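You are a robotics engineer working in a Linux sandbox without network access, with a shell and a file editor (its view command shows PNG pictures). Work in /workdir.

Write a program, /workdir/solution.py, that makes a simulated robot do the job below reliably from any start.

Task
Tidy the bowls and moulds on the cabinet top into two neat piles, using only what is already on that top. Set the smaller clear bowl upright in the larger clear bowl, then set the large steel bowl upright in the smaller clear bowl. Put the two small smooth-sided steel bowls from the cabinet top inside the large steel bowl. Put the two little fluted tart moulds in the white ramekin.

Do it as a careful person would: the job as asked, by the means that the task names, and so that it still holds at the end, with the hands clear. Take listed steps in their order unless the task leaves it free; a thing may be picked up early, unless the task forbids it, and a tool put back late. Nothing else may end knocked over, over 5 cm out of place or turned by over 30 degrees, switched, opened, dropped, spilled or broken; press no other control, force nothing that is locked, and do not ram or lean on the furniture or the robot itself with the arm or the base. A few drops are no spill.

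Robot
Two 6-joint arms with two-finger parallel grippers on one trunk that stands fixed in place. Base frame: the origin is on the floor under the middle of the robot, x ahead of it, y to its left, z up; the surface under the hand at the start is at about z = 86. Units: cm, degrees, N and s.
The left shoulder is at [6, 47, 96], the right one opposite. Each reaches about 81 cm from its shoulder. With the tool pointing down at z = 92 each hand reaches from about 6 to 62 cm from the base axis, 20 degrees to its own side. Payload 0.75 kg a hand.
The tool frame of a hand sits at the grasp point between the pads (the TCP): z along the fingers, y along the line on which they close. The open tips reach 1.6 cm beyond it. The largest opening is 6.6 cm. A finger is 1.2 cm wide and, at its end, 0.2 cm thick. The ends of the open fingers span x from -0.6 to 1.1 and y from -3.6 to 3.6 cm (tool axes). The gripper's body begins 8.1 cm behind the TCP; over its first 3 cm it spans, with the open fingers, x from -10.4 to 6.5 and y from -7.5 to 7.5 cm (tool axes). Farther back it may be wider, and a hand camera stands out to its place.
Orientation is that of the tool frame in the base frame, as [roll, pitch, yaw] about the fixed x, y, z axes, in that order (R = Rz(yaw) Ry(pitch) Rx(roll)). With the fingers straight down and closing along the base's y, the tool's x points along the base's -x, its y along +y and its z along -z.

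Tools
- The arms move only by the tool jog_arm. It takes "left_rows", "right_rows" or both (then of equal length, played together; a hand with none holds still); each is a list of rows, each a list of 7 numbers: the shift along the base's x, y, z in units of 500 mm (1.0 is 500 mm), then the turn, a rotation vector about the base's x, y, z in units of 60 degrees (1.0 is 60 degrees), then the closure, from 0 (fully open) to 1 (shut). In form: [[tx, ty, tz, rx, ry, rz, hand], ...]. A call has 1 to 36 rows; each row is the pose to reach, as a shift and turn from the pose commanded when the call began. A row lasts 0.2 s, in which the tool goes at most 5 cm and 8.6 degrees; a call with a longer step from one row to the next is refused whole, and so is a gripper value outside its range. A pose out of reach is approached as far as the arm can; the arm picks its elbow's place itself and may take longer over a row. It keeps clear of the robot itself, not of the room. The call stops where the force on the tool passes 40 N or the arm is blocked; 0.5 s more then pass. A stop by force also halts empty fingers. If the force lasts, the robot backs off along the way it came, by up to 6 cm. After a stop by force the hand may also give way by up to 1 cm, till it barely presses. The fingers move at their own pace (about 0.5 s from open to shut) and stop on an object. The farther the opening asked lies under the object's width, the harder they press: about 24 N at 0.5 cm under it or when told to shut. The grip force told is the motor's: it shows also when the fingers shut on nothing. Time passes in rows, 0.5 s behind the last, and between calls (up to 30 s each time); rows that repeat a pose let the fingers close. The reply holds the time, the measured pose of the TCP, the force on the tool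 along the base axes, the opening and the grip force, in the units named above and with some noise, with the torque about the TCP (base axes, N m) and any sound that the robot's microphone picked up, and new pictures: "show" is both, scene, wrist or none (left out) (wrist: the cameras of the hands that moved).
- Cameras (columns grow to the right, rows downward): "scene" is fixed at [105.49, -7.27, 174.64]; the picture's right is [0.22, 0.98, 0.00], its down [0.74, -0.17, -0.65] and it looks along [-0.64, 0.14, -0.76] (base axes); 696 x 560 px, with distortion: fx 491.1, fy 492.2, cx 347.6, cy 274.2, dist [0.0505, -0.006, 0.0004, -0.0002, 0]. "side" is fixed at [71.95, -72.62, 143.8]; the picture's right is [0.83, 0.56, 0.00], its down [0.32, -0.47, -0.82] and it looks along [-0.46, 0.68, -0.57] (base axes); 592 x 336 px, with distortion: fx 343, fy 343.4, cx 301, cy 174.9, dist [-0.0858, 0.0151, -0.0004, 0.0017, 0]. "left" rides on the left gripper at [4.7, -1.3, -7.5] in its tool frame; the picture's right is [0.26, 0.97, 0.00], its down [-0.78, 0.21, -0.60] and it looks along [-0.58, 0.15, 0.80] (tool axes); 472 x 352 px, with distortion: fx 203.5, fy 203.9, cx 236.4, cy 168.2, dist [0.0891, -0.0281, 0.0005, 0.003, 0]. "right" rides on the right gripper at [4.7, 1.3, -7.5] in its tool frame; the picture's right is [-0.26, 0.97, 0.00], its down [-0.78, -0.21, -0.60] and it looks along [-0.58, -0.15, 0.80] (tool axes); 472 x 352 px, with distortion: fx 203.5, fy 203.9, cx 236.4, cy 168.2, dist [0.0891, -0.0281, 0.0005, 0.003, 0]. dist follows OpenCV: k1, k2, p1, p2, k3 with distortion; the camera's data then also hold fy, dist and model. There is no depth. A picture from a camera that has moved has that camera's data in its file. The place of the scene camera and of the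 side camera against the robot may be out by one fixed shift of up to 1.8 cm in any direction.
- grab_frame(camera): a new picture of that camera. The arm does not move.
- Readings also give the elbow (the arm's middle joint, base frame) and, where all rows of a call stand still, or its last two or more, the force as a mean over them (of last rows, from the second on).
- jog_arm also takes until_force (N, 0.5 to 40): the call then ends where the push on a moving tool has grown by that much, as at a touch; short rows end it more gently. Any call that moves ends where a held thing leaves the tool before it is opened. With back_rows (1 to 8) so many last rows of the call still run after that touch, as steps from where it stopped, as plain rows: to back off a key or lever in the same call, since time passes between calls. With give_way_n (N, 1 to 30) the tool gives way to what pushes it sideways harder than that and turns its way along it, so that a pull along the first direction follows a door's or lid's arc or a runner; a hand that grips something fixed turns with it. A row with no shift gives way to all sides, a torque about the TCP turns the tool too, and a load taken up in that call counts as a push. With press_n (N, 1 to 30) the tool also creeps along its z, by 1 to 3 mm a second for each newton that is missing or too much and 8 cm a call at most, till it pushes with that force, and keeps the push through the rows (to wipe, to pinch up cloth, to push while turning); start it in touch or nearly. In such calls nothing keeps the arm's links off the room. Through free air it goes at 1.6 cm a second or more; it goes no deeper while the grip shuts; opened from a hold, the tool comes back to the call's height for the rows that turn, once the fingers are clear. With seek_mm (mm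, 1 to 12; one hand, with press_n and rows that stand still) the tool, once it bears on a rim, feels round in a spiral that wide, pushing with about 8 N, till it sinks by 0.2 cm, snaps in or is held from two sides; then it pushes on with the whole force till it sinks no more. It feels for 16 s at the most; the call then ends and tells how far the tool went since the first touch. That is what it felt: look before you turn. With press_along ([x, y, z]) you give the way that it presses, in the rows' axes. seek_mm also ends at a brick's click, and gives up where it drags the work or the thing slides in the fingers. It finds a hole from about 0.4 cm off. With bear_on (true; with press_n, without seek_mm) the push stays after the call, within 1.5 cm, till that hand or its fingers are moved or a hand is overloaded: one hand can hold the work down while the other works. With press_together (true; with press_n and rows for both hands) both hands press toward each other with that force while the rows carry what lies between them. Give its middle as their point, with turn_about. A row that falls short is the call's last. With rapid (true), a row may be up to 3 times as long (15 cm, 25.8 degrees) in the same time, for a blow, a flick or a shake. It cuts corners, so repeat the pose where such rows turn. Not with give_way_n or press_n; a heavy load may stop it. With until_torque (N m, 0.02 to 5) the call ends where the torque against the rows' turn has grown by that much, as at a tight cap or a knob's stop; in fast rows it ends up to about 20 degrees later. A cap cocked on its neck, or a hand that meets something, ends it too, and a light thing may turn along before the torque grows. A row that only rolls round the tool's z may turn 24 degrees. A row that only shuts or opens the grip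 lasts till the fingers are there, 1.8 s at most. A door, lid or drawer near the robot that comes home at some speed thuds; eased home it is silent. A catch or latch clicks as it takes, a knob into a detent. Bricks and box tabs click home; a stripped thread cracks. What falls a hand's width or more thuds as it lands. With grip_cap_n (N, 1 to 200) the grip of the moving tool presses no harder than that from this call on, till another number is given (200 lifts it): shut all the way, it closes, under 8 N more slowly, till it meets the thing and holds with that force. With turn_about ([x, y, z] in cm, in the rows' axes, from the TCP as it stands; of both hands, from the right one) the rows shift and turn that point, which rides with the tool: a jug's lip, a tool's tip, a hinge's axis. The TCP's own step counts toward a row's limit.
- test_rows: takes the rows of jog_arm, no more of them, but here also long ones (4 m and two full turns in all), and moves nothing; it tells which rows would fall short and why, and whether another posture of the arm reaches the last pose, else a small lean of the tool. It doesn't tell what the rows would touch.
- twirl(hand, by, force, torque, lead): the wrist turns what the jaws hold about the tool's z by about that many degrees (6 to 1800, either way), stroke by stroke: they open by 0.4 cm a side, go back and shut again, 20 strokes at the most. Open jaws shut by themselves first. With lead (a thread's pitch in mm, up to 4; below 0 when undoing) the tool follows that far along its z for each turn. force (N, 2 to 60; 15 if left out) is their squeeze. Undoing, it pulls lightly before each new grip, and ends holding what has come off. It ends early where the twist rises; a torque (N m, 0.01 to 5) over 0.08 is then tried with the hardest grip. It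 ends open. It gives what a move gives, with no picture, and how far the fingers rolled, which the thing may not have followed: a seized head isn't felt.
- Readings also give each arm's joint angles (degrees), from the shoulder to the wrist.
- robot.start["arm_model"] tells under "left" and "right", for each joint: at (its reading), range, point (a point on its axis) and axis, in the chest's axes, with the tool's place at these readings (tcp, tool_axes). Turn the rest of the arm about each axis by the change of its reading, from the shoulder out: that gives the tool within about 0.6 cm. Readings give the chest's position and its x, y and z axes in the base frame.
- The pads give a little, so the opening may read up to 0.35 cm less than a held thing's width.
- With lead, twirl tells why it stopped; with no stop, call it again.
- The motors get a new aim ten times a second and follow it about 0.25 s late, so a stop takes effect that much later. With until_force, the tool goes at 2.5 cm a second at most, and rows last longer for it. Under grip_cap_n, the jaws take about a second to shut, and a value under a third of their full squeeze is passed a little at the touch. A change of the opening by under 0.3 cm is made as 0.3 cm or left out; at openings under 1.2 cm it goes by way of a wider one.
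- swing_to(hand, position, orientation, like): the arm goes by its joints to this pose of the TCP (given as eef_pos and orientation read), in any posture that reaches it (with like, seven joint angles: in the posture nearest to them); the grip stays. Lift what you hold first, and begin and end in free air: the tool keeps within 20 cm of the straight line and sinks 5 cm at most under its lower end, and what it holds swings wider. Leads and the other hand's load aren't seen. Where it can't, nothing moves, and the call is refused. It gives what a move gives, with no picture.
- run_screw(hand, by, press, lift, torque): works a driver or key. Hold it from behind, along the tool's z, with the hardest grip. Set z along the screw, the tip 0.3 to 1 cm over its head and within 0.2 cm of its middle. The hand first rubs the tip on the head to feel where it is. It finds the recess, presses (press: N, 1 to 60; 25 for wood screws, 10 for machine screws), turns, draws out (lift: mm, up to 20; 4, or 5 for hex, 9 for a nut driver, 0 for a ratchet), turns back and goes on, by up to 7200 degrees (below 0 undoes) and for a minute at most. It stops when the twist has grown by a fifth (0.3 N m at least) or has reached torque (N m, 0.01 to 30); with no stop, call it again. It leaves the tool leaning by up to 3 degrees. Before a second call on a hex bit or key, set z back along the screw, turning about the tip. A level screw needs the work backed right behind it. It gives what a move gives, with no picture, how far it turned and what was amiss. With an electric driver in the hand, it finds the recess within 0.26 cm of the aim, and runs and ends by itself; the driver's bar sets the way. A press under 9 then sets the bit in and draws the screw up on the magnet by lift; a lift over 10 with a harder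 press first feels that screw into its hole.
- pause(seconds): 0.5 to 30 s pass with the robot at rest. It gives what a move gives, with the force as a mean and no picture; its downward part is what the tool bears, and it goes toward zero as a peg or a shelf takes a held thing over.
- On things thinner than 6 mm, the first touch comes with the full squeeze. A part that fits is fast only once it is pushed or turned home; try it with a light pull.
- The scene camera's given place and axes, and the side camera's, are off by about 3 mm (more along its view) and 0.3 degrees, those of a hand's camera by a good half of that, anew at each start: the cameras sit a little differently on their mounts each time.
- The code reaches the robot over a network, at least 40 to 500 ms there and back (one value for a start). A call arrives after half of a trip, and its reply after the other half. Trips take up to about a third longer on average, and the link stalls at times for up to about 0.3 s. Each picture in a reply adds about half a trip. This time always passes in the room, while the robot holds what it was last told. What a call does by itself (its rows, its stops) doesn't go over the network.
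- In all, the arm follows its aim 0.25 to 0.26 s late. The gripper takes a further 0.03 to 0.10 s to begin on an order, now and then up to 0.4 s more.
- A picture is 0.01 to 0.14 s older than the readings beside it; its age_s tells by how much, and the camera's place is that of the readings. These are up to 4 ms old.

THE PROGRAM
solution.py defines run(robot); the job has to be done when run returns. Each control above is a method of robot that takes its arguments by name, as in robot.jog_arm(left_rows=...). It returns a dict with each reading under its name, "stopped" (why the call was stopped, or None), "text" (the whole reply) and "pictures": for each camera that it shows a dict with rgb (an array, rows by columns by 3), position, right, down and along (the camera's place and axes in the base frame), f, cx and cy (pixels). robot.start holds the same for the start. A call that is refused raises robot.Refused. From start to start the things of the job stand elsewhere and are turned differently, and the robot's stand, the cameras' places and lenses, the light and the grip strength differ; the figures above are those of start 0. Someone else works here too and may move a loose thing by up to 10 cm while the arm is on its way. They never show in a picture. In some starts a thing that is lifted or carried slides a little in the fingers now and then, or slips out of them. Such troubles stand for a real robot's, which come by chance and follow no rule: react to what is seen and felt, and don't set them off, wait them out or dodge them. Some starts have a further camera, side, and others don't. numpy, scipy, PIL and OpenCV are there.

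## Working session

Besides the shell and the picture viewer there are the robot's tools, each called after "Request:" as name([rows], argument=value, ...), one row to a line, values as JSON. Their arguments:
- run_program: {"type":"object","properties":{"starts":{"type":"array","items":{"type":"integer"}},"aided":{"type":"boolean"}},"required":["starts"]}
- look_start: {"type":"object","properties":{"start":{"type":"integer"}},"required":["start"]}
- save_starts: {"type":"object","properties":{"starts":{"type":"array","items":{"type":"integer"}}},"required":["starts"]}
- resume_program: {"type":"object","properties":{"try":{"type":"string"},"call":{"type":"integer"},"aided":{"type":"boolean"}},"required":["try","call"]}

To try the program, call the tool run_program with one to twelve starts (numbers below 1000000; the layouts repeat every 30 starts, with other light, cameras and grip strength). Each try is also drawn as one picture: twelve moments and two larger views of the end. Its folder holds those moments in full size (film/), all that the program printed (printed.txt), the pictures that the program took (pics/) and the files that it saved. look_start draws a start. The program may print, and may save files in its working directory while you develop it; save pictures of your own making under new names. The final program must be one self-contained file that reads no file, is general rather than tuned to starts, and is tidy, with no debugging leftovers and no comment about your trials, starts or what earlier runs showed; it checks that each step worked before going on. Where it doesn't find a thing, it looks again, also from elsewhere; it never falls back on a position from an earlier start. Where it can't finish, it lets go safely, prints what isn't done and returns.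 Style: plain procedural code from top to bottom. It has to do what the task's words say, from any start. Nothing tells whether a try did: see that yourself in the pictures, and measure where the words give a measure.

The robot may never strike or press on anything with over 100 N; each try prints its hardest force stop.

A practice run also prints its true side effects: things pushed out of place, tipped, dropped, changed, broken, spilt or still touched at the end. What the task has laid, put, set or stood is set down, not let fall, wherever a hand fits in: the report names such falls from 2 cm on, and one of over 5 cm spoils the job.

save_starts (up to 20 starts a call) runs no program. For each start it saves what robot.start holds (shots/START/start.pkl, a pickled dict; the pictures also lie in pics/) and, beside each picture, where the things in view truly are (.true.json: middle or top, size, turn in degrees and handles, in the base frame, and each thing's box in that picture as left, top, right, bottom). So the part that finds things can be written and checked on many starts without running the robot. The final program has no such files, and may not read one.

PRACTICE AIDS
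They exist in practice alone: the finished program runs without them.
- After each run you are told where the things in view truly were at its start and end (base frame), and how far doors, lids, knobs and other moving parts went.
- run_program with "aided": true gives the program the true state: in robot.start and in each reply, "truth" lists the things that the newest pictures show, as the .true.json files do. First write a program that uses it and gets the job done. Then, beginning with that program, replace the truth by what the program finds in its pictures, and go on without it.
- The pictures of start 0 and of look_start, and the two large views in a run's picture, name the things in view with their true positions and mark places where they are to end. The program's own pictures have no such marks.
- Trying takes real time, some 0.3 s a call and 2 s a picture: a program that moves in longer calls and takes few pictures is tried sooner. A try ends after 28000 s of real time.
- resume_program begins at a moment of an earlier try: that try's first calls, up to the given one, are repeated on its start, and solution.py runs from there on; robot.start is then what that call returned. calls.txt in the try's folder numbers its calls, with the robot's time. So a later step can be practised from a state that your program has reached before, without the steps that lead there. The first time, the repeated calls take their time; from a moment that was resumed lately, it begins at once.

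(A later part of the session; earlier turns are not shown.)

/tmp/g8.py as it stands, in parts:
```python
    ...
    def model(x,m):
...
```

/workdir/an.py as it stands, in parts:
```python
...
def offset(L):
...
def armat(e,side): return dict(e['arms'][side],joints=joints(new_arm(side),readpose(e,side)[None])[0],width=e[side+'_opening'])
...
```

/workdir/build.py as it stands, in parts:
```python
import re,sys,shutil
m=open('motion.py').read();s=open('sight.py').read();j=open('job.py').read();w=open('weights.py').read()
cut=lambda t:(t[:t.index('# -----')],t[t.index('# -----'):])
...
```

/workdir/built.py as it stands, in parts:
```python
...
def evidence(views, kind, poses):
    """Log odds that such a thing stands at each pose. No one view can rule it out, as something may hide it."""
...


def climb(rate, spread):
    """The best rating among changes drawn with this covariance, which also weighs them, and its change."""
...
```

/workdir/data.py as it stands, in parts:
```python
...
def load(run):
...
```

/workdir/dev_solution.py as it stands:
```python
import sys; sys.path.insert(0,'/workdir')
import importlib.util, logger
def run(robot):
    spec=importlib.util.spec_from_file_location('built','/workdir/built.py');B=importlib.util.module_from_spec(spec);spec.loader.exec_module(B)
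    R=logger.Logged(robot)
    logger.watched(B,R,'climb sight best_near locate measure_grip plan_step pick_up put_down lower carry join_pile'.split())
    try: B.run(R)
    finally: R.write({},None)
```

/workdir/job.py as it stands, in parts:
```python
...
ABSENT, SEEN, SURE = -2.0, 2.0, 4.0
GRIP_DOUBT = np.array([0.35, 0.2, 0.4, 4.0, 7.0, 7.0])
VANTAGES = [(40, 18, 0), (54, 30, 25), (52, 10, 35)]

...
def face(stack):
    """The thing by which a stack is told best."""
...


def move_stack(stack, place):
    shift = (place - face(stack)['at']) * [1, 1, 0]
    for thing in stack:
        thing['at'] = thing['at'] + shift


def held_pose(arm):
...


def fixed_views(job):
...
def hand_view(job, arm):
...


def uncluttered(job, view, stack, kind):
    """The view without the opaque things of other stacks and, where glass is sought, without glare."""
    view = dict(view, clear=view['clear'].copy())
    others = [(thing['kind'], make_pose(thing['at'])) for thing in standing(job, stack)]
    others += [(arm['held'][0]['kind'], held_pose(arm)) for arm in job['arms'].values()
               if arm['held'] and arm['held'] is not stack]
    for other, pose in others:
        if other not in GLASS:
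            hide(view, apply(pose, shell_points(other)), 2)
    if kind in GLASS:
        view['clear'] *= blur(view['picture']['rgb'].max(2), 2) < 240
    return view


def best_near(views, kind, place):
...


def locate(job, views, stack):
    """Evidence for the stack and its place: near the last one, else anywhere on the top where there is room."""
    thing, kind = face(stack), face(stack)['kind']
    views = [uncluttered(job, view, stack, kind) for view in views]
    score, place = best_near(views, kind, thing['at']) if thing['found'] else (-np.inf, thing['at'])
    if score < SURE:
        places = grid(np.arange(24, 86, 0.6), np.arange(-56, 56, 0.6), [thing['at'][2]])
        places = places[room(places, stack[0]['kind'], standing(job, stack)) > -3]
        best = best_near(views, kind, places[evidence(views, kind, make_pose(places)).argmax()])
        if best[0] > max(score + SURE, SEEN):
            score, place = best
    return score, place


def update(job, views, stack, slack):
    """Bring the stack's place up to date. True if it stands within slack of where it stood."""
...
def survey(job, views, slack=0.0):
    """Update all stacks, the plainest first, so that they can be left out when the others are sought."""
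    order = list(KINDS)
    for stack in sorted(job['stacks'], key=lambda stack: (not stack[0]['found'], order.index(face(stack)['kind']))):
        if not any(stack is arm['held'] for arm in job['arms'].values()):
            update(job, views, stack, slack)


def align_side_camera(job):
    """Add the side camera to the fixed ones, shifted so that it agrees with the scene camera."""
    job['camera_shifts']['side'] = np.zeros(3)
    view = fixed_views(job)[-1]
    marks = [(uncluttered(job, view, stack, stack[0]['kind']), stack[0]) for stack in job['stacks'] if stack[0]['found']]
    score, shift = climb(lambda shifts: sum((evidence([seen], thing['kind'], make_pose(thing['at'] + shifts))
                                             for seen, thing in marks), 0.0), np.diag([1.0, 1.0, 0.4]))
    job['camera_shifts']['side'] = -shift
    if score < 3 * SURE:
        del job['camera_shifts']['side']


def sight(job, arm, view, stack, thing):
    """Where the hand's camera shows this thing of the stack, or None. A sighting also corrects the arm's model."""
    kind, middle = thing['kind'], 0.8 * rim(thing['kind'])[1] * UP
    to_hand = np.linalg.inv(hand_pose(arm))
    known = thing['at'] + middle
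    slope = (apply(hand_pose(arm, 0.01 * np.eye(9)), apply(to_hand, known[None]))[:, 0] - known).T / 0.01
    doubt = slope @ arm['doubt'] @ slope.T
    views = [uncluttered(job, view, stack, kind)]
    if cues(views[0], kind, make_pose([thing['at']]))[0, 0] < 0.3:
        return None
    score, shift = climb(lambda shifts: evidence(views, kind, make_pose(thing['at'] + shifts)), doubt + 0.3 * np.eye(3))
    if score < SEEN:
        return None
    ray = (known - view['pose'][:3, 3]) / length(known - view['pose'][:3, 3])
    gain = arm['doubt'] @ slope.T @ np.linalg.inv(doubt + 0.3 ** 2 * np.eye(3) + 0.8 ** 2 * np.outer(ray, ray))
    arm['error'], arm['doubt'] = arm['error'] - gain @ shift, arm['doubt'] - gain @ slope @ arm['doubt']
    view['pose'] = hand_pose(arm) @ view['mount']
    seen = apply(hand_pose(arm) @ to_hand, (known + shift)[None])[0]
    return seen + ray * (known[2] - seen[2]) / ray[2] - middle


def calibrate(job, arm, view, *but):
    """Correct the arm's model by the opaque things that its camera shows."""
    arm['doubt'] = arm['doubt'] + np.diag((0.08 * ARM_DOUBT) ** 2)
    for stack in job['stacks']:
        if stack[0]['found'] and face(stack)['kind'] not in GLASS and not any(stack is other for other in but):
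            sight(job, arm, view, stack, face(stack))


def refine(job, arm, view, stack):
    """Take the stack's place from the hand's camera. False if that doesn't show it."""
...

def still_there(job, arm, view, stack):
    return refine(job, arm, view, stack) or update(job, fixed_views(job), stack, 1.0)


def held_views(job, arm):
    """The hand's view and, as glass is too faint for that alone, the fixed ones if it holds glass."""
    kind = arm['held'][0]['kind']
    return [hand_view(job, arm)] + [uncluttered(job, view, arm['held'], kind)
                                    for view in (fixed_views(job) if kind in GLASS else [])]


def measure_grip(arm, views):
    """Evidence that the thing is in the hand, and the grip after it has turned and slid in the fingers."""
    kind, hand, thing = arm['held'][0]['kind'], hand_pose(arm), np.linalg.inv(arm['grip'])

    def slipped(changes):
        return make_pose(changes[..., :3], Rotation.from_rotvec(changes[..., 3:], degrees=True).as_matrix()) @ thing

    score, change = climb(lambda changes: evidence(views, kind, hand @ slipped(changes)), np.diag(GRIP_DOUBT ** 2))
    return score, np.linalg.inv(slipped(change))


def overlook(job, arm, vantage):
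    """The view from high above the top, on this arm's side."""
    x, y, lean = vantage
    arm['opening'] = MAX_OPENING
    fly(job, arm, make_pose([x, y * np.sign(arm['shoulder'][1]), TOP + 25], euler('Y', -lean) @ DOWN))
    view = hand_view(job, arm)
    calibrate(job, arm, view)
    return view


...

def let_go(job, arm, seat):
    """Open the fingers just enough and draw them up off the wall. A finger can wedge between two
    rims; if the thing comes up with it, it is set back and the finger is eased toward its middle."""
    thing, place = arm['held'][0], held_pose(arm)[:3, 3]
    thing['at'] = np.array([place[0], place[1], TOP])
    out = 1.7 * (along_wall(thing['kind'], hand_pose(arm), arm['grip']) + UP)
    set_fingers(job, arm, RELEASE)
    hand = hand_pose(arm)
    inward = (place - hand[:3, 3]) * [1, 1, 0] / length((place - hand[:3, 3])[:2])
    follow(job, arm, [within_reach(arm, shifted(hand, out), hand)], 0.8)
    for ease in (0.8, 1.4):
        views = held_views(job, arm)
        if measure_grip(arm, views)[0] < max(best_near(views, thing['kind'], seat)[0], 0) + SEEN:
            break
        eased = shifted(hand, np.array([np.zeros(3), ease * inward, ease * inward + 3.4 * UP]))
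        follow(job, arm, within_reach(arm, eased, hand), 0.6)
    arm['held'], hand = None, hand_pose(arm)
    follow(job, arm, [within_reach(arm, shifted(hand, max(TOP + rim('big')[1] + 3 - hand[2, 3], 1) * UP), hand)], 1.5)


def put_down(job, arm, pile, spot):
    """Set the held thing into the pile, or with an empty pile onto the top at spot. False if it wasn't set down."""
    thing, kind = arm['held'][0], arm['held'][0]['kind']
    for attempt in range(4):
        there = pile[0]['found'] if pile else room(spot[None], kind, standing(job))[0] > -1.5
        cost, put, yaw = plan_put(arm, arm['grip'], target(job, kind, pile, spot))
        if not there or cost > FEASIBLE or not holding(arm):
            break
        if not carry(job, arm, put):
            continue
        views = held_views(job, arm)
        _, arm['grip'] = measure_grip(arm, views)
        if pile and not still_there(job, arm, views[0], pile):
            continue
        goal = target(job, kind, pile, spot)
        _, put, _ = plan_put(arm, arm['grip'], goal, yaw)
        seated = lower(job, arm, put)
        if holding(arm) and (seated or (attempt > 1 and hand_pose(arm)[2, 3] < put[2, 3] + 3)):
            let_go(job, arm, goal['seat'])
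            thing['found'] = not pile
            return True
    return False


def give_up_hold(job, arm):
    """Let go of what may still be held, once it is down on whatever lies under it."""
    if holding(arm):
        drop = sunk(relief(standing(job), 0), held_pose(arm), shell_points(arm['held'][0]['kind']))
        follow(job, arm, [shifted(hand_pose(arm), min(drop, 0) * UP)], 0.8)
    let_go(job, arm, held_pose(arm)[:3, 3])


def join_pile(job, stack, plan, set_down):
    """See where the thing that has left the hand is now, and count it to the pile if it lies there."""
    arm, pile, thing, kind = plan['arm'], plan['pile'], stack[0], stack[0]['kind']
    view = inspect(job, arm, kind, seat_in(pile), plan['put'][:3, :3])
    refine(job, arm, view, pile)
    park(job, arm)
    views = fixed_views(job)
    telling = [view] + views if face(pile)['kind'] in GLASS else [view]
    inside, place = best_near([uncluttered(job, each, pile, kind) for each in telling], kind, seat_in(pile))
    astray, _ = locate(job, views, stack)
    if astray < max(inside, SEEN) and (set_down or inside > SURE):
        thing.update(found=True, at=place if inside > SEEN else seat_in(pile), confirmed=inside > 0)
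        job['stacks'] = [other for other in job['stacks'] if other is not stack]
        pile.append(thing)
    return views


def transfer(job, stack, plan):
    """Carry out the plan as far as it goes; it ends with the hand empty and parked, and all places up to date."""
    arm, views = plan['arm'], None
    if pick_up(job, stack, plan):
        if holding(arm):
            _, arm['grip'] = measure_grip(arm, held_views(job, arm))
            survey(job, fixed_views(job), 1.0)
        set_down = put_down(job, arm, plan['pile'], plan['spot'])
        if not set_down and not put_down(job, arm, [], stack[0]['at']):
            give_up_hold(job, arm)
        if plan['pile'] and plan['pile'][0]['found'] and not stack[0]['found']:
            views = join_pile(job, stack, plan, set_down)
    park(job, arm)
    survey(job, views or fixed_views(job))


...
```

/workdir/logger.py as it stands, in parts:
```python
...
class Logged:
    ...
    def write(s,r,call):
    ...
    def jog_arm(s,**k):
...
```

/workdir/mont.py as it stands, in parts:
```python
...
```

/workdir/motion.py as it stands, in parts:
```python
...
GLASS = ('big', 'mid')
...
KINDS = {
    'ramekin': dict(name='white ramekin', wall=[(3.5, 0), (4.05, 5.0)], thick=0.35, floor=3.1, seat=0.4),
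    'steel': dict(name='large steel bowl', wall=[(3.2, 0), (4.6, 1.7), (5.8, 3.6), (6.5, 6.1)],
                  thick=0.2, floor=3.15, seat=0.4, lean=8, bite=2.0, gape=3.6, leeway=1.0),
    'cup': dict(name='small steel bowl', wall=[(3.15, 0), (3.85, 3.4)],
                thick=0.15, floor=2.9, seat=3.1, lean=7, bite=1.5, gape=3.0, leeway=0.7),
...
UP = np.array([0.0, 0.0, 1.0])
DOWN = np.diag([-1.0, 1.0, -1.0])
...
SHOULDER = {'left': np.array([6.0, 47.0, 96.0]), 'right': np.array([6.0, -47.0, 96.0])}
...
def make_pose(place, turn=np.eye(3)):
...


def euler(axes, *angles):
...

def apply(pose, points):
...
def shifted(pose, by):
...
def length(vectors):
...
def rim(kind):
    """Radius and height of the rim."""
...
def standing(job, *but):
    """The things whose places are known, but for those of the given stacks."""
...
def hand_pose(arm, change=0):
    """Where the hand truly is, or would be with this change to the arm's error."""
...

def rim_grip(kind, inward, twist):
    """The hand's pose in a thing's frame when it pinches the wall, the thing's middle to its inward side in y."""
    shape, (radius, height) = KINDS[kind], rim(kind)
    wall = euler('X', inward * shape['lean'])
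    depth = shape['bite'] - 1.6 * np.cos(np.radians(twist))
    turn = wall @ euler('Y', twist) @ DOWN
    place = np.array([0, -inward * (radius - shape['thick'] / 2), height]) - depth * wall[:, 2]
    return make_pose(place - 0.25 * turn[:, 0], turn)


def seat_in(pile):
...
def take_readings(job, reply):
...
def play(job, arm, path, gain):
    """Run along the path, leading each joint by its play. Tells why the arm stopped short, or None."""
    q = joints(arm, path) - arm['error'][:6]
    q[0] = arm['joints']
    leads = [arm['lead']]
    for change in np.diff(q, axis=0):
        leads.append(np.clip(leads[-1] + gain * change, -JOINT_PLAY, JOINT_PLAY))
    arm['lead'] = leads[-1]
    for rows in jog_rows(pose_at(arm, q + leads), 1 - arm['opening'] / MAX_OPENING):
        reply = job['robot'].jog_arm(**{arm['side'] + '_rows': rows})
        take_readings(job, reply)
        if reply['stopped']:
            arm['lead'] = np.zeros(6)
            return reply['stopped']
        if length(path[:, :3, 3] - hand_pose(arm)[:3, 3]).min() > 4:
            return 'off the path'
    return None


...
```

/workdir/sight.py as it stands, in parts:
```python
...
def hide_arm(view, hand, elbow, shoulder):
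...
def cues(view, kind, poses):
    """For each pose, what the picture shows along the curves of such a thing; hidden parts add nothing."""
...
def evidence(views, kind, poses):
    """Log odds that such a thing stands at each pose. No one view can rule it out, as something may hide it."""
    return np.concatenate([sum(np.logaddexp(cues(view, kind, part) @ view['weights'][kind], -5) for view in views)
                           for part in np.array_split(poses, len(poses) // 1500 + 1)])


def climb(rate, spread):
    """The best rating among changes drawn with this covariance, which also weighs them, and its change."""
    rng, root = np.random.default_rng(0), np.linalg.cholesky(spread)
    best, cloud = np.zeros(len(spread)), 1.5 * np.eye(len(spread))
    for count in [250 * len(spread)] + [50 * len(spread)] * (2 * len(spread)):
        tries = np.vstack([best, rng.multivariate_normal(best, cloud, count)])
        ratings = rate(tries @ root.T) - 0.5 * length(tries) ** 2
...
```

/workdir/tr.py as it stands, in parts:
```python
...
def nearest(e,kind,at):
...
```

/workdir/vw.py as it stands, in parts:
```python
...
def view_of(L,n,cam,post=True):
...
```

```bash
cd /workdir; cp job.py keep/job_009.py; cp motion.py keep/motion_009.py; python3 - <<'E'
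import re
j=open('job.py').read();m=open('motion.py').read()
def rep(s,a,b):
    assert s.count(a)==1,(s.count(a),a);return s.replace(a,b)
j=rep(j,"GRIP_DOUBT = np.array([0.35, 0.2, 0.4, 4.0, 7.0, 7.0])\n","SLIP = np.array([0.3, 0.1, 0.35, 2.5, 5.0, 8.0])\n")
j=rep(j,'''def uncluttered(job, view, stack, kind):
    """The view without the opaque things of other stacks and, where glass is sought, without glare."""
    view = dict(view, clear=view['clear'].copy())
    others = [(thing['kind'], make_pose(thing['at'])) for thing in standing(job, stack)]
    others += [(arm['held'][0]['kind'], held_pose(arm)) for arm in job['arms'].values()
               if arm['held'] and arm['held'] is not stack]
''','''def uncluttered(job, view, kind, *but):
    """The view without the opaque things, but for those of the given stacks. Where glass is sought, glare goes too."""
    view = dict(view, clear=view['clear'].copy())
    others = [(thing['kind'], make_pose(thing['at'])) for thing in standing(job, *but)]
    others += [(arm['held'][0]['kind'], held_pose(arm)) for arm in job['arms'].values()
               if arm['held'] and not any(arm['held'] is stack for stack in but)]
''')
j=rep(j,"uncluttered(job, view, stack, kind) for view in views]","uncluttered(job, view, kind, stack) for view in views]")
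j=rep(j,"uncluttered(job, view, stack, stack[0]['kind'])","uncluttered(job, view, stack[0]['kind'], stack)")
j=rep(j,"views = [uncluttered(job, view, stack, kind)]","views = [uncluttered(job, view, kind, stack)]")
j=rep(j,'''    """Where the hand's camera shows this thing of the stack, or None. A sighting also corrects the arm's model."""
    kind, middle''','''    """Where the hand's camera shows the stack, or None. Unless the stack has moved, this corrects the arm's model."""
    thing = face(stack)
    kind, middle''')
j=rep(j,"def sight(job, arm, view, stack, thing):","def sight(job, arm, view, stack):")
j=rep(j,'''    if score < SEEN:
        return None
    ray = (known - view['pose'][:3, 3]) / length(known - view['pose'][:3, 3])
    gain = arm['doubt'] @ slope.T @ np.linalg.inv(doubt + 0.3 ** 2 * np.eye(3) + 0.8 ** 2 * np.outer(ray, ray))
    arm['error'], arm['doubt'] = arm['error'] - gain @ shift, arm['doubt'] - gain @ slope @ arm['doubt']
    view['pose'] = hand_pose(arm) @ view['mount']
''','''    if score < 0:
        return None
    ray = (known - view['pose'][:3, 3]) / length(known - view['pose'][:3, 3])
    weight = np.linalg.inv(doubt + 0.3 ** 2 * np.eye(3) + 0.8 ** 2 * np.outer(ray, ray))
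    if shift @ weight @ shift < 3.3 ** 2:
        gain = arm['doubt'] @ slope.T @ weight
        arm['error'], arm['doubt'] = arm['error'] - gain @ shift, arm['doubt'] - gain @ slope @ arm['doubt']
        view['pose'] = hand_pose(arm) @ view['mount']
''')
j=rep(j,'''    """Correct the arm's model by the opaque things that its camera shows."""''','''    """Correct the arm's model by the things that its camera shows."""''')
j=rep(j,'''    for stack in job['stacks']:
        if stack[0]['found'] and face(stack)['kind'] not in GLASS and not any(stack is other for other in but):
            sight(job, arm, view, stack, face(stack))
''','''    for stack in plainest_first(job):
        if stack[0]['found'] and not any(stack is other for other in but):
            sight(job, arm, view, stack)
''')
j=rep(j,"sight(job, arm, view, stack, face(stack))","sight(job, arm, view, stack)")
j=rep(j,'''    """Update all stacks, the plainest first, so that they can be left out when the others are sought."""
    order = list(KINDS)
    for stack in sorted(job['stacks'], key=lambda stack: (not stack[0]['found'], order.index(face(stack)['kind']))):
''','''    """Update all stacks. Those that are found first are left out when the others are sought."""
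    for stack in plainest_first(job):
''')
j=rep(j,'''def move_stack(''','''def plainest_first(job):
    return sorted(job['stacks'], key=lambda stack: (not stack[0]['found'], list(KINDS).index(face(stack)['kind'])))


def move_stack(''')
a=j.index('def still_there(');b=j.index('def overlook(')
j=j[:a]+'''def still_there(job, arm, view, stack):
    return refine(job, arm, view, stack) or update(job, fixed_views(job), stack, 1.0)


def telling_views(job, view, fixed, kind, *but):
    """A list with the hand's view, empty for glass, which is too faint from so near, and a list of the fixed views."""
    return [] if kind in GLASS else [view], [uncluttered(job, each, kind, *but) for each in fixed]


def measure_grip(arm, near, far, spread):
    """Evidence that the thing is in the hand, and the grip after it has slid and turned about the pinch.
    To the fixed cameras the hand itself may seem a little shifted."""
    kind, hand, grip = arm['held'][0]['kind'], hand_pose(arm), arm['grip']
    pinch = pinch_frame(kind, -np.sign(grip[1, 3]), KINDS[kind]['bite'] / 2)

    def slipped(changes):
        slip = make_pose(changes[..., :3], Rotation.from_rotvec(changes[..., 3:6], degrees=True).as_matrix())
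        return np.linalg.inv(grip) @ pinch @ slip @ np.linalg.inv(pinch)

    def rate(changes):
        poses = hand @ slipped(changes)
        return evidence(near, kind, poses) + evidence(far, kind, shifted(poses, changes[:, 6:]))

    score, change = climb(rate, np.diag(np.r_[spread, 0.4, 0.4, 0.4] ** 2))
    return score, np.linalg.inv(slipped(change)) if score > SEEN else grip


'''+j[b:]
j=rep(j,"def let_go(job, arm, seat):","def let_go(job, arm, pile, seat):")
j=rep(j,'''        views = held_views(job, arm)
        if measure_grip(arm, views)[0] < max(best_near(views, thing['kind'], seat)[0], 0) + SEEN:
''','''        near, far = telling_views(job, hand_view(job, arm), fixed_views(job), thing['kind'], arm['held'], pile)
        if measure_grip(arm, near, far, SLIP)[0] < max(best_near(near + far, thing['kind'], seat)[0], 0) + SURE:
''')
j=rep(j,'''        views = held_views(job, arm)
        _, arm['grip'] = measure_grip(arm, views)
        if pile and not still_there(job, arm, views[0], pile):
            continue
''','''        view, fixed = hand_view(job, arm), fixed_views(job)
        _, arm['grip'] = measure_grip(arm, *telling_views(job, view, fixed, kind, arm['held'], pile), 0.6 * SLIP)
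        if pile and not refine(job, arm, view, pile) and not update(job, fixed, pile, 1.0):
            continue
''')
j=rep(j,"let_go(job, arm, goal['seat'])","let_go(job, arm, pile, goal['seat'])")
j=rep(j,"let_go(job, arm, held_pose(arm)[:3, 3])","let_go(job, arm, [], held_pose(arm)[:3, 3])")
j=rep(j,'''    telling = [view] + views if face(pile)['kind'] in GLASS else [view]
    inside, place = best_near([uncluttered(job, each, pile, kind) for each in telling], kind, seat_in(pile))
''','''    telling = views if face(pile)['kind'] in GLASS else [view]
    inside, place = best_near([uncluttered(job, each, kind, pile) for each in telling], kind, seat_in(pile))
''')
j=rep(j,"confirmed=inside > 0)","confirmed=inside > ABSENT)")
j=rep(j,'''            _, arm['grip'] = measure_grip(arm, held_views(job, arm))
            survey(job, fixed_views(job), 1.0)
''','''            view, fixed = hand_view(job, arm), fixed_views(job)
            _, arm['grip'] = measure_grip(arm, *telling_views(job, view, fixed, stack[0]['kind'], stack), SLIP)
            survey(job, fixed, 1.0)
''')
m=rep(m,'''def rim_grip(kind, inward, twist):
    """The hand's pose in a thing's frame when it pinches the wall, the thing's middle to its inward side in y."""
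    shape, (radius, height) = KINDS[kind], rim(kind)
    wall = euler('X', inward * shape['lean'])
    depth = shape['bite'] - 1.6 * np.cos(np.radians(twist))
    turn = wall @ euler('Y', twist) @ DOWN
    place = np.array([0, -inward * (radius - shape['thick'] / 2), height]) - depth * wall[:, 2]
    return make_pose(place - 0.25 * turn[:, 0], turn)
''','''def pinch_frame(kind, inward, depth):
    """A frame in the wall, so deep below the rim and with z up the wall. The thing's middle is to its inward side in y."""
    shape, (radius, height) = KINDS[kind], rim(kind)
    wall = euler('X', inward * shape['lean'])
    return make_pose(np.array([0, -inward * (radius - shape['thick'] / 2), height]) - depth * wall[:, 2], wall)


def rim_grip(kind, inward, twist):
    """The hand's pose in a thing's frame when it pinches the wall, turned by twist about the line of closing."""
    pinch = pinch_frame(kind, inward, KINDS[kind]['bite'] - 1.6 * np.cos(np.radians(twist)))
    return pinch @ make_pose(np.zeros(3), euler('Y', twist) @ DOWN) @ make_pose([-0.25, 0, 0])
''')
m=rep(m,'''        reply = job['robot'].jog_arm(**{arm['side'] + '_rows': rows})
        take_readings(job, reply)
''','''        try:
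            reply = job['robot'].jog_arm(**{arm['side'] + '_rows': rows})
        except job['robot'].Refused:
            return 'refused'
        take_readings(job, reply)
''')
open('job.py','w').write(j);open('motion.py','w').write(m)
E
grep -n "held_views\|uncluttered" job.py; grep -n "along_wall" job.py
```

```text
46:def uncluttered(job, view, kind, *but):
68:    views = [uncluttered(job, view, kind, stack) for view in views]
101:    marks = [(uncluttered(job, view, stack[0]['kind'], stack), stack[0]) for stack in job['stacks'] if stack[0]['found']]
117:    views = [uncluttered(job, view, kind, stack)]
156:    return [] if kind in GLASS else [view], [uncluttered(job, each, kind, *but) for each in fixed]
330:    inside, place = best_near([uncluttered(job, each, kind, pile) for each in telling], kind, seat_in(pile))
205:def along_wall(kind, pose, grip):
223:    entry = shifted(pick, (KINDS[thing['kind']]['bite'] + 1.2) * along_wall(thing['kind'], pick, plan['grip']))
275:    out = 1.7 * (along_wall(thing['kind'], hand_pose(arm), arm['grip']) + UP)
```

```bash
cd /workdir; export OMP_NUM_THREADS=1 OPENBLAS_NUM_THREADS=1; python3 - <<'E'
s=open('sight.py').read()
a=s.index("    return np.concatenate([sum(np.logaddexp");b=s.index("def climb")
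s=s[:a]+'''    odds = np.zeros(len(poses))
    for view in views:
        for i in range(0, len(poses), 1500):
            odds[i:i + 1500] += np.logaddexp(cues(view, kind, poses[i:i + 1500]) @ view['weights'][kind], -5)
    return odds


'''+s[b:]
open('sight.py','w').write(s)
E
cat > hb3.py <<'E'
from vw import *
def frames(run):
    L=load(run);off,_=offset(L)
    for i,e in enumerate(L):
        for n in e['notes']:
            if n['f']=='plan_step' and n['r']: nominal=n['r']['grip'];spot=n['r']['spot']
        c=e['call'] or {}
        if c.get('camera') in SHOULDER and e['arms'][c['camera']]['held']:
            side=c['camera'];fx={};j=i+1
            while 'camera' in(L[j]['call'] or {}): fx.setdefault(L[j]['call']['camera'],j);j+=1
            arms={s:armat(e,s) for s in SHOULDER};arm=arms[side];k=arm['held'][0]['kind']
            job=dict(arms=arms,stacks=e['stacks']);views=[]
            for cam,j in fx.items():
                v=view_of(L,j,cam)
                for a in arms.values(): hide_arm(v,hand_pose(a),np.array(e[a['side']+'_elbow']),a['shoulder'])
                views.append(v)
            pile=[] if spot is not None else [s for s in e['stacks'] if s[0]['kind']==('ramekin' if k=='mould' else 'big')][0]
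            stage='hang' if 'let_go' in e['tag'] else 'gate' if 'put' in e['tag'] else 'lift'
            t=nearest(e,k,apply(hand_pose(arm)@np.linalg.inv(nominal),rim(k)[1]/2*UP[None])[0]-off)
            yield dict(run=run,n=i,kind=k,stage=stage,nominal=nominal,hv=view_of(L,i,side,False),fixed=views,true=np.array(t['centre'])+off,tilt=t['tilt'],arm=arm,job=job,pile=pile,seat=seat_in(pile) if pile else spot)
def err(c,grip):
    p=hand_pose(c['arm'])@np.linalg.inv(grip);d=apply(p,rim(c['kind'])[1]/2*UP[None])[0]-c['true'];return [length(d[:2]),d[2],np.degrees(np.arccos(p[2,2]))-c['tilt']]
if __name__=='__main__':
    R=[]
    for r in sorted(r for g in sys.argv[2:] for r in glob.glob(f'runs/{g}*'))[int(sys.argv[1])::2]:
        for c in frames(r):
            arm,job,k=c['arm'],c['job'],c['kind'];o=dict(run=r,n=c['n'],kind=k,stage=c['stage'],nf=len(c['fixed']))
            arm['grip']=c['nominal'] if c['stage']=='lift' else grip;o['prior']=err(c,arm['grip'])+[0]
            if c['stage']=='lift':
                sc,grip=measure_grip(arm,*telling_views(job,c['hv'],c['fixed'],k,arm['held']),SLIP);o['new']=err(c,grip)+[sc]
            elif c['stage']=='gate':
                for name,but,f in(('hid',(),.6),('tight',(c['pile'],),.35),('new',(c['pile'],),.6)):
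                    sc,grip=measure_grip(arm,*telling_views(job,c['hv'],c['fixed'],k,arm['held'],*but),f*SLIP);o[name]=err(c,grip)+[sc]
            else:
                near,far=telling_views(job,c['hv'],c['fixed'],k,arm['held'],c['pile']);o['hang']=(measure_grip(arm,near,far,SLIP)[0],best_near(near+far,k,c['seat'])[0])
            R.append(o)
    pickle.dump(R,open(f'/tmp/hb{sys.argv[1]}.pkl','wb'))
E
cat > hb4.py <<'E'
import pickle,numpy as np
R=sum((pickle.load(open(f'/tmp/hb{i}.pkl','rb')) for i in(0,1)),[])
for k in('mid','steel','cup','mould'):
  for g in('lift','gate'):
    S=[o for o in R if o['kind']==k and o['stage']==g and o['nf']]
    if not S: continue
    print(k,g,len(S),end=': ')
    for m in [m for m in S[0] if isinstance(S[0][m],list)]:
        E=np.array([o[m] for o in S])
        print(m,'xy%.1f/%.1f/%.1f z%.1f±%.1f t%.0f±%.0f s%.0f/%.0f'%(*np.percentile(E[:,0],[50,90,100]),E[:,1].mean(),E[:,1].std(),E[:,2].mean(),E[:,2].std(),*np.percentile(E[:,3],[10,50])),end=' | ')
    print()
  print('  hang',' '.join('%.0f/%.0f'%o['hang'] for o in R if o['kind']==k and o['stage']=='hang'))
E
(python3 hb3.py 0 009 007 008 & python3 hb3.py 1 009 007 008; wait) 2>&1 | tail; python3 hb4.py
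```

```text
    for c in frames(r):
             ~~~~~~^^^
  File "/workdir/hb3.py", line 3, in frames
    L=load(run);off,_=offset(L)
  File "/workdir/data.py", line 41, in load
    L=_load(run);last={}
  File "/workdir/logger.py", line 25, in load
    L=[];f=open(path if path.endswith('.pkl') else path+'/log.pkl','rb')
           ~~~~^^^^^^^^^^^^^^^^^^^^^^^^^^^^^^^^^^^^^^^^^^^^^^^^^^^^^^^^^
FileNotFoundError: [Errno 2] No such file or directory: 'runs/008_start36/log.pkl'Traceback (most recent call last):
  File "/workdir/hb4.py", line 5, in <module>
    S=[o for o in R if o['kind']==k and o['stage']==g and o['nf']]
                                        ~^^^^^^^^^
KeyError: 'stage'
```

```bash
cd /workdir; export OMP_NUM_THREADS=1 OPENBLAS_NUM_THREADS=1; (python3 hb3.py 0 009 007 & python3 hb3.py 1 009 007; wait) 2>&1 | tail -5; python3 hb4.py
```

```text
mid lift 16: prior xy1.0/1.8/2.6 z0.1±0.4 t-1±1 s0/0 | new xy0.5/1.1/1.3 z0.1±0.2 t0±1 s7/16 | 
mid gate 16: prior xy0.6/1.3/1.5 z0.1±0.2 t-0±1 s0/0 | hid xy0.4/1.3/1.4 z0.1±0.2 t0±1 s4/11 | tight xy0.4/1.3/1.6 z0.1±0.2 t-0±1 s4/11 | new xy0.4/1.3/1.4 z0.1±0.2 t0±1 s4/11 | 
  hang -3/5 -10/10 -8/9 1/9 10/28 -10/5 -3/9 9/12 6/14 -2/11 3/12 -5/4 -1/13 -5/3
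steel lift 16: prior xy0.9/1.7/2.0 z0.1±0.4 t-3±2 s0/0 | new xy0.7/1.1/1.5 z-0.1±0.2 t-0±2 s14/18 | 
steel gate 14: prior xy0.7/1.2/1.2 z-0.1±0.4 t-1±2 s0/0 | hid xy0.7/1.1/1.2 z-0.2±0.3 t-1±2 s5/15 | tight xy0.7/1.2/1.2 z-0.2±0.3 t-1±2 s5/15 | new xy0.7/1.1/1.2 z-0.2±0.3 t-1±2 s5/15 | 
  hang 3/6 5/7 -5/8 0/6 -4/-4 -5/7 -4/3 -5/9 -5/7 -5/11 -5/7 -5/7 -5/7 -5/4 -5/6
cup lift 28: prior xy0.4/0.9/0.9 z-0.0±0.3 t-2±2 s0/0 | new xy0.4/0.7/0.8 z-0.0±0.1 t1±2 s11/16 | 
cup gate 16: prior xy0.5/0.9/1.0 z0.0±0.2 t-2±2 s0/0 | hid xy0.5/0.9/1.0 z0.0±0.2 t-2±2 s3/7 | tight xy0.5/0.9/1.0 z0.0±0.2 t-2±2 s0/4 | new xy0.5/0.9/1.0 z0.0±0.2 t-2±1 s1/5 | 
  hang -5/6 -5/2 -5/3 -5/8 1/-0 -5/5 -0/2 3/7 1/5 2/3 -3/0 4/6 1/2 1/5 3/5 1/8 -5/8 6/3 4/2 -4/3 -0/10 -5/8 6/5 -5/6 3/5 -2/8 -3/5
mould lift 28: prior xy0.4/0.7/0.9 z0.0±0.1 t-2±2 s0/0 | new xy0.4/0.6/0.7 z-0.1±0.1 t1±2 s8/12 | 
mould gate 2: prior xy0.4/0.5/0.6 z0.3±0.4 t1±2 s0/0 | hid xy0.4/0.5/0.6 z0.3±0.4 t1±2 s0/2 | tight xy0.4/0.5/0.6 z0.3±0.4 t1±2 s1/3 | new xy0.4/0.5/0.6 z0.3±0.4 t1±2 s2/4 | 
  hang -5/7 -5/9 -5/10 -5/2 -5/5 -5/11 -5/9 -5/7 -5/5 -5/11 -5/8 -5/-3 -5/9 -5/10 -5/8 -5/9 -5/7 -5/8 -5/7 -5/8 -5/10 -5/4 -5/10 -5/8
```

```bash
cd /workdir; export OMP_NUM_THREADS=1 OPENBLAS_NUM_THREADS=1; python3 - <<'E'
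j=open('job.py').read()
def rep(s,a,b):
    assert s.count(a)==1,(s.count(a),a);return s.replace(a,b)
j=rep(j,'''def uncluttered(job, view, kind, *but):
    """The view without the opaque things, but for those of the given stacks. Where glass is sought, glare goes too."""
    view = dict(view, clear=view['clear'].copy())
    others = [(thing['kind'], make_pose(thing['at'])) for thing in standing(job, *but)]
    others += [(arm['held'][0]['kind'], held_pose(arm)) for arm in job['arms'].values()
               if arm['held'] and not any(arm['held'] is stack for stack in but)]
''','''def uncluttered(job, view, kind, stack):
    """The view without the opaque things of other stacks and, where glass is sought, without glare."""
    view = dict(view, clear=view['clear'].copy())
    others = [(thing['kind'], make_pose(thing['at'])) for thing in standing(job, stack)]
    others += [(arm['held'][0]['kind'], held_pose(arm)) for arm in job['arms'].values()
               if arm['held'] and arm['held'] is not stack]
''')
a=j.index('def telling_views(');b=j.index("    kind, hand, grip = arm['held']")
j=j[:a]+'''def held_views(job, arm, view, fixed):
    """The near and the far views of the held thing. Glass is too faint in the hand's own view."""
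    kind = arm['held'][0]['kind']
    return [] if kind in GLASS else [view], [uncluttered(job, each, kind, arm['held']) for each in fixed]


def measure_grip(arm, near, far, spread):
    """Evidence that the thing is in the hand, the grip after it has slid and turned about the pinch,
    and how far the hand itself is from its reckoned place in the far views."""
'''+j[b:]
j=rep(j,"    return score, np.linalg.inv(slipped(change)) if score > SEEN else grip\n","    change = change * (score > SEEN)\n    return score, np.linalg.inv(slipped(change)), change[6:]\n")
j=rep(j,"def let_go(job, arm, pile, seat):","def let_go(job, arm, seat):")
j=rep(j,"telling_views(job, hand_view(job, arm), fixed_views(job), thing['kind'], arm['held'], pile)","held_views(job, arm, hand_view(job, arm), fixed_views(job))")
j=rep(j,"seat)[0], 0) + SURE:","seat)[0], 0) + SEEN:")
j=rep(j,'''        _, arm['grip'] = measure_grip(arm, *telling_views(job, view, fixed, kind, arm['held'], pile), 0.6 * SLIP)
        if pile and not refine(job, arm, view, pile) and not update(job, fixed, pile, 1.0):
            continue
''','''        if pile and not refine(job, arm, view, pile) and not update(job, fixed, pile, 1.0):
            continue
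        _, arm['grip'], shift = measure_grip(arm, *held_views(job, arm, view, fixed), 0.6 * SLIP)
        arm['error'] = arm['error'] + np.r_[np.zeros(6), shift]
''')
j=rep(j,"let_go(job, arm, pile, goal['seat'])","let_go(job, arm, goal['seat'])")
j=rep(j,"let_go(job, arm, [], held_pose","let_go(job, arm, held_pose")
j=rep(j,"_, arm['grip'] = measure_grip(arm, *telling_views(job, view, fixed, stack[0]['kind'], stack), SLIP)","arm['grip'] = measure_grip(arm, *held_views(job, arm, view, fixed), SLIP)[1]")
open('job.py','w').write(j)
h=open('hb3.py').read()
a=h.index("            if c['stage']=='lift':");b=h.index("            R.append(o)")
h=h[:a]+'''            V=held_views(job,arm,c['hv'],c['fixed'])
            if c['stage']=='hang': o['hang']=(measure_grip(arm,*V,SLIP)[0],best_near(V[0]+V[1],k,c['seat'])[0])
            else:
                sc,grip,sh=measure_grip(arm,*V,SLIP*(1 if c['stage']=='lift' else .6));o['new']=err(c,grip)+[sc]
                arm['error']=arm['error']+np.r_[np.zeros(6),sh];o['sh']=err(c,grip)+[sc]
'''+h[b:]
open('hb3.py','w').write(h)
E
(python3 hb3.py 0 009 007 & python3 hb3.py 1 009 007; wait) 2>&1 | tail -5; python3 hb4.py
```

```text
mid lift 16: prior xy1.0/1.8/2.6 z0.1±0.4 t-1±1 s0/0 | new xy0.5/1.1/1.3 z0.1±0.2 t0±1 s7/16 | sh xy0.4/0.6/1.2 z0.1±0.2 t0±1 s7/16 | 
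mid gate 16: prior xy0.6/1.3/1.5 z0.1±0.2 t-0±1 s0/0 | new xy0.4/1.3/1.4 z0.1±0.2 t0±1 s4/11 | sh xy0.2/0.7/1.3 z0.2±0.2 t0±1 s4/11 | 
  hang -3/5 -10/10 -8/9 1/9 10/28 -10/5 -3/9 9/12 6/14 -2/11 3/12 -5/4 -1/13 -5/3
steel lift 16: prior xy0.9/1.7/2.0 z0.1±0.4 t-3±2 s0/0 | new xy0.7/1.1/1.5 z-0.1±0.2 t-0±2 s14/18 | sh xy0.3/0.5/0.6 z-0.1±0.2 t-0±2 s14/18 | 
steel gate 14: prior xy0.7/1.2/1.2 z-0.1±0.4 t-1±2 s0/0 | new xy0.7/1.1/1.2 z-0.2±0.3 t-1±2 s5/15 | sh xy0.2/0.6/0.9 z-0.1±0.3 t-1±2 s5/15 | 
  hang 3/6 5/7 -5/8 0/6 -4/-4 -5/7 -4/3 -5/9 -5/7 -5/11 -5/7 -5/7 -5/7 -5/4 -5/6
cup lift 28: prior xy0.4/0.9/0.9 z-0.0±0.3 t-2±2 s0/0 | new xy0.4/0.7/0.8 z-0.0±0.1 t1±2 s11/16 | sh xy0.3/0.5/0.7 z-0.0±0.1 t1±2 s11/16 | 
cup gate 16: prior xy0.5/0.9/1.0 z0.0±0.2 t-2±2 s0/0 | new xy0.5/0.9/1.0 z0.0±0.2 t-2±2 s3/7 | sh xy0.4/0.7/1.0 z0.0±0.2 t-2±2 s3/7 | 
  hang -5/6 -5/2 -5/3 -5/8 1/-0 -5/5 -0/2 4/7 2/5 2/3 -2/0 4/6 1/2 1/5 3/5 1/8 -5/8 6/3 4/2 -4/3 -0/10 -5/8 6/5 -5/6 4/5 -2/8 -2/5
mould lift 28: prior xy0.4/0.7/0.9 z0.0±0.1 t-2±2 s0/0 | new xy0.4/0.6/0.7 z-0.1±0.1 t1±2 s8/12 | sh xy0.3/0.5/0.6 z-0.1±0.1 t1±2 s8/12 | 
mould gate 2: prior xy0.4/0.5/0.6 z0.3±0.4 t1±2 s0/0 | new xy0.4/0.5/0.6 z0.3±0.4 t1±2 s0/2 | sh xy0.4/0.5/0.6 z0.3±0.4 t1±2 s0/2 | 
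  hang -5/7 -5/9 -5/10 -5/2 -5/5 -5/11 -5/9 -5/7 -5/5 -5/11 -5/8 -5/-3 -5/9 -5/10 -5/8 -5/9 -5/7 -5/8 -5/7 -5/8 -5/10 -5/4 -5/10 -5/8
```

```bash
cd /workdir; export OMP_NUM_THREADS=1 OPENBLAS_NUM_THREADS=1; python3 build.py; python3 -m pyflakes built.py 2>&1 | head; awk 'length>120' built.py
```

```text
1018 lines; longest 123
python3.13: No module named pyflakes
    return make_pose(arm['shoulder'] + UPPER_ARM * upper[..., 2] + FOREARM * forearm[..., 2] + HAND * hand[..., 2], hand)
        inside = np.maximum(np.interp(r + margin + kind['thick'], radii, levels), kind['seat'] if hollow else levels[-1])
    """A frame in the wall, so deep below the rim and with z up the wall. The thing's middle is to its inward side in y."""
    """Cost and hand pose for each way (yaw, shift, tilt, roll) to hold a thing as low over its seat as there is room."""
                best = dict(cost=cost.min(), arm=arm, grip=grip, pick=picks[cost.argmin()], put=put, pile=pile, spot=spot)
    score, shift = climb(lambda shifts: evidence(views, kind, make_pose(place + shifts @ np.eye(2, 3))), 0.4 * np.eye(2))
    marks = [(uncluttered(job, view, stack[0]['kind'], stack), stack[0]) for stack in job['stacks'] if stack[0]['found']]
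```

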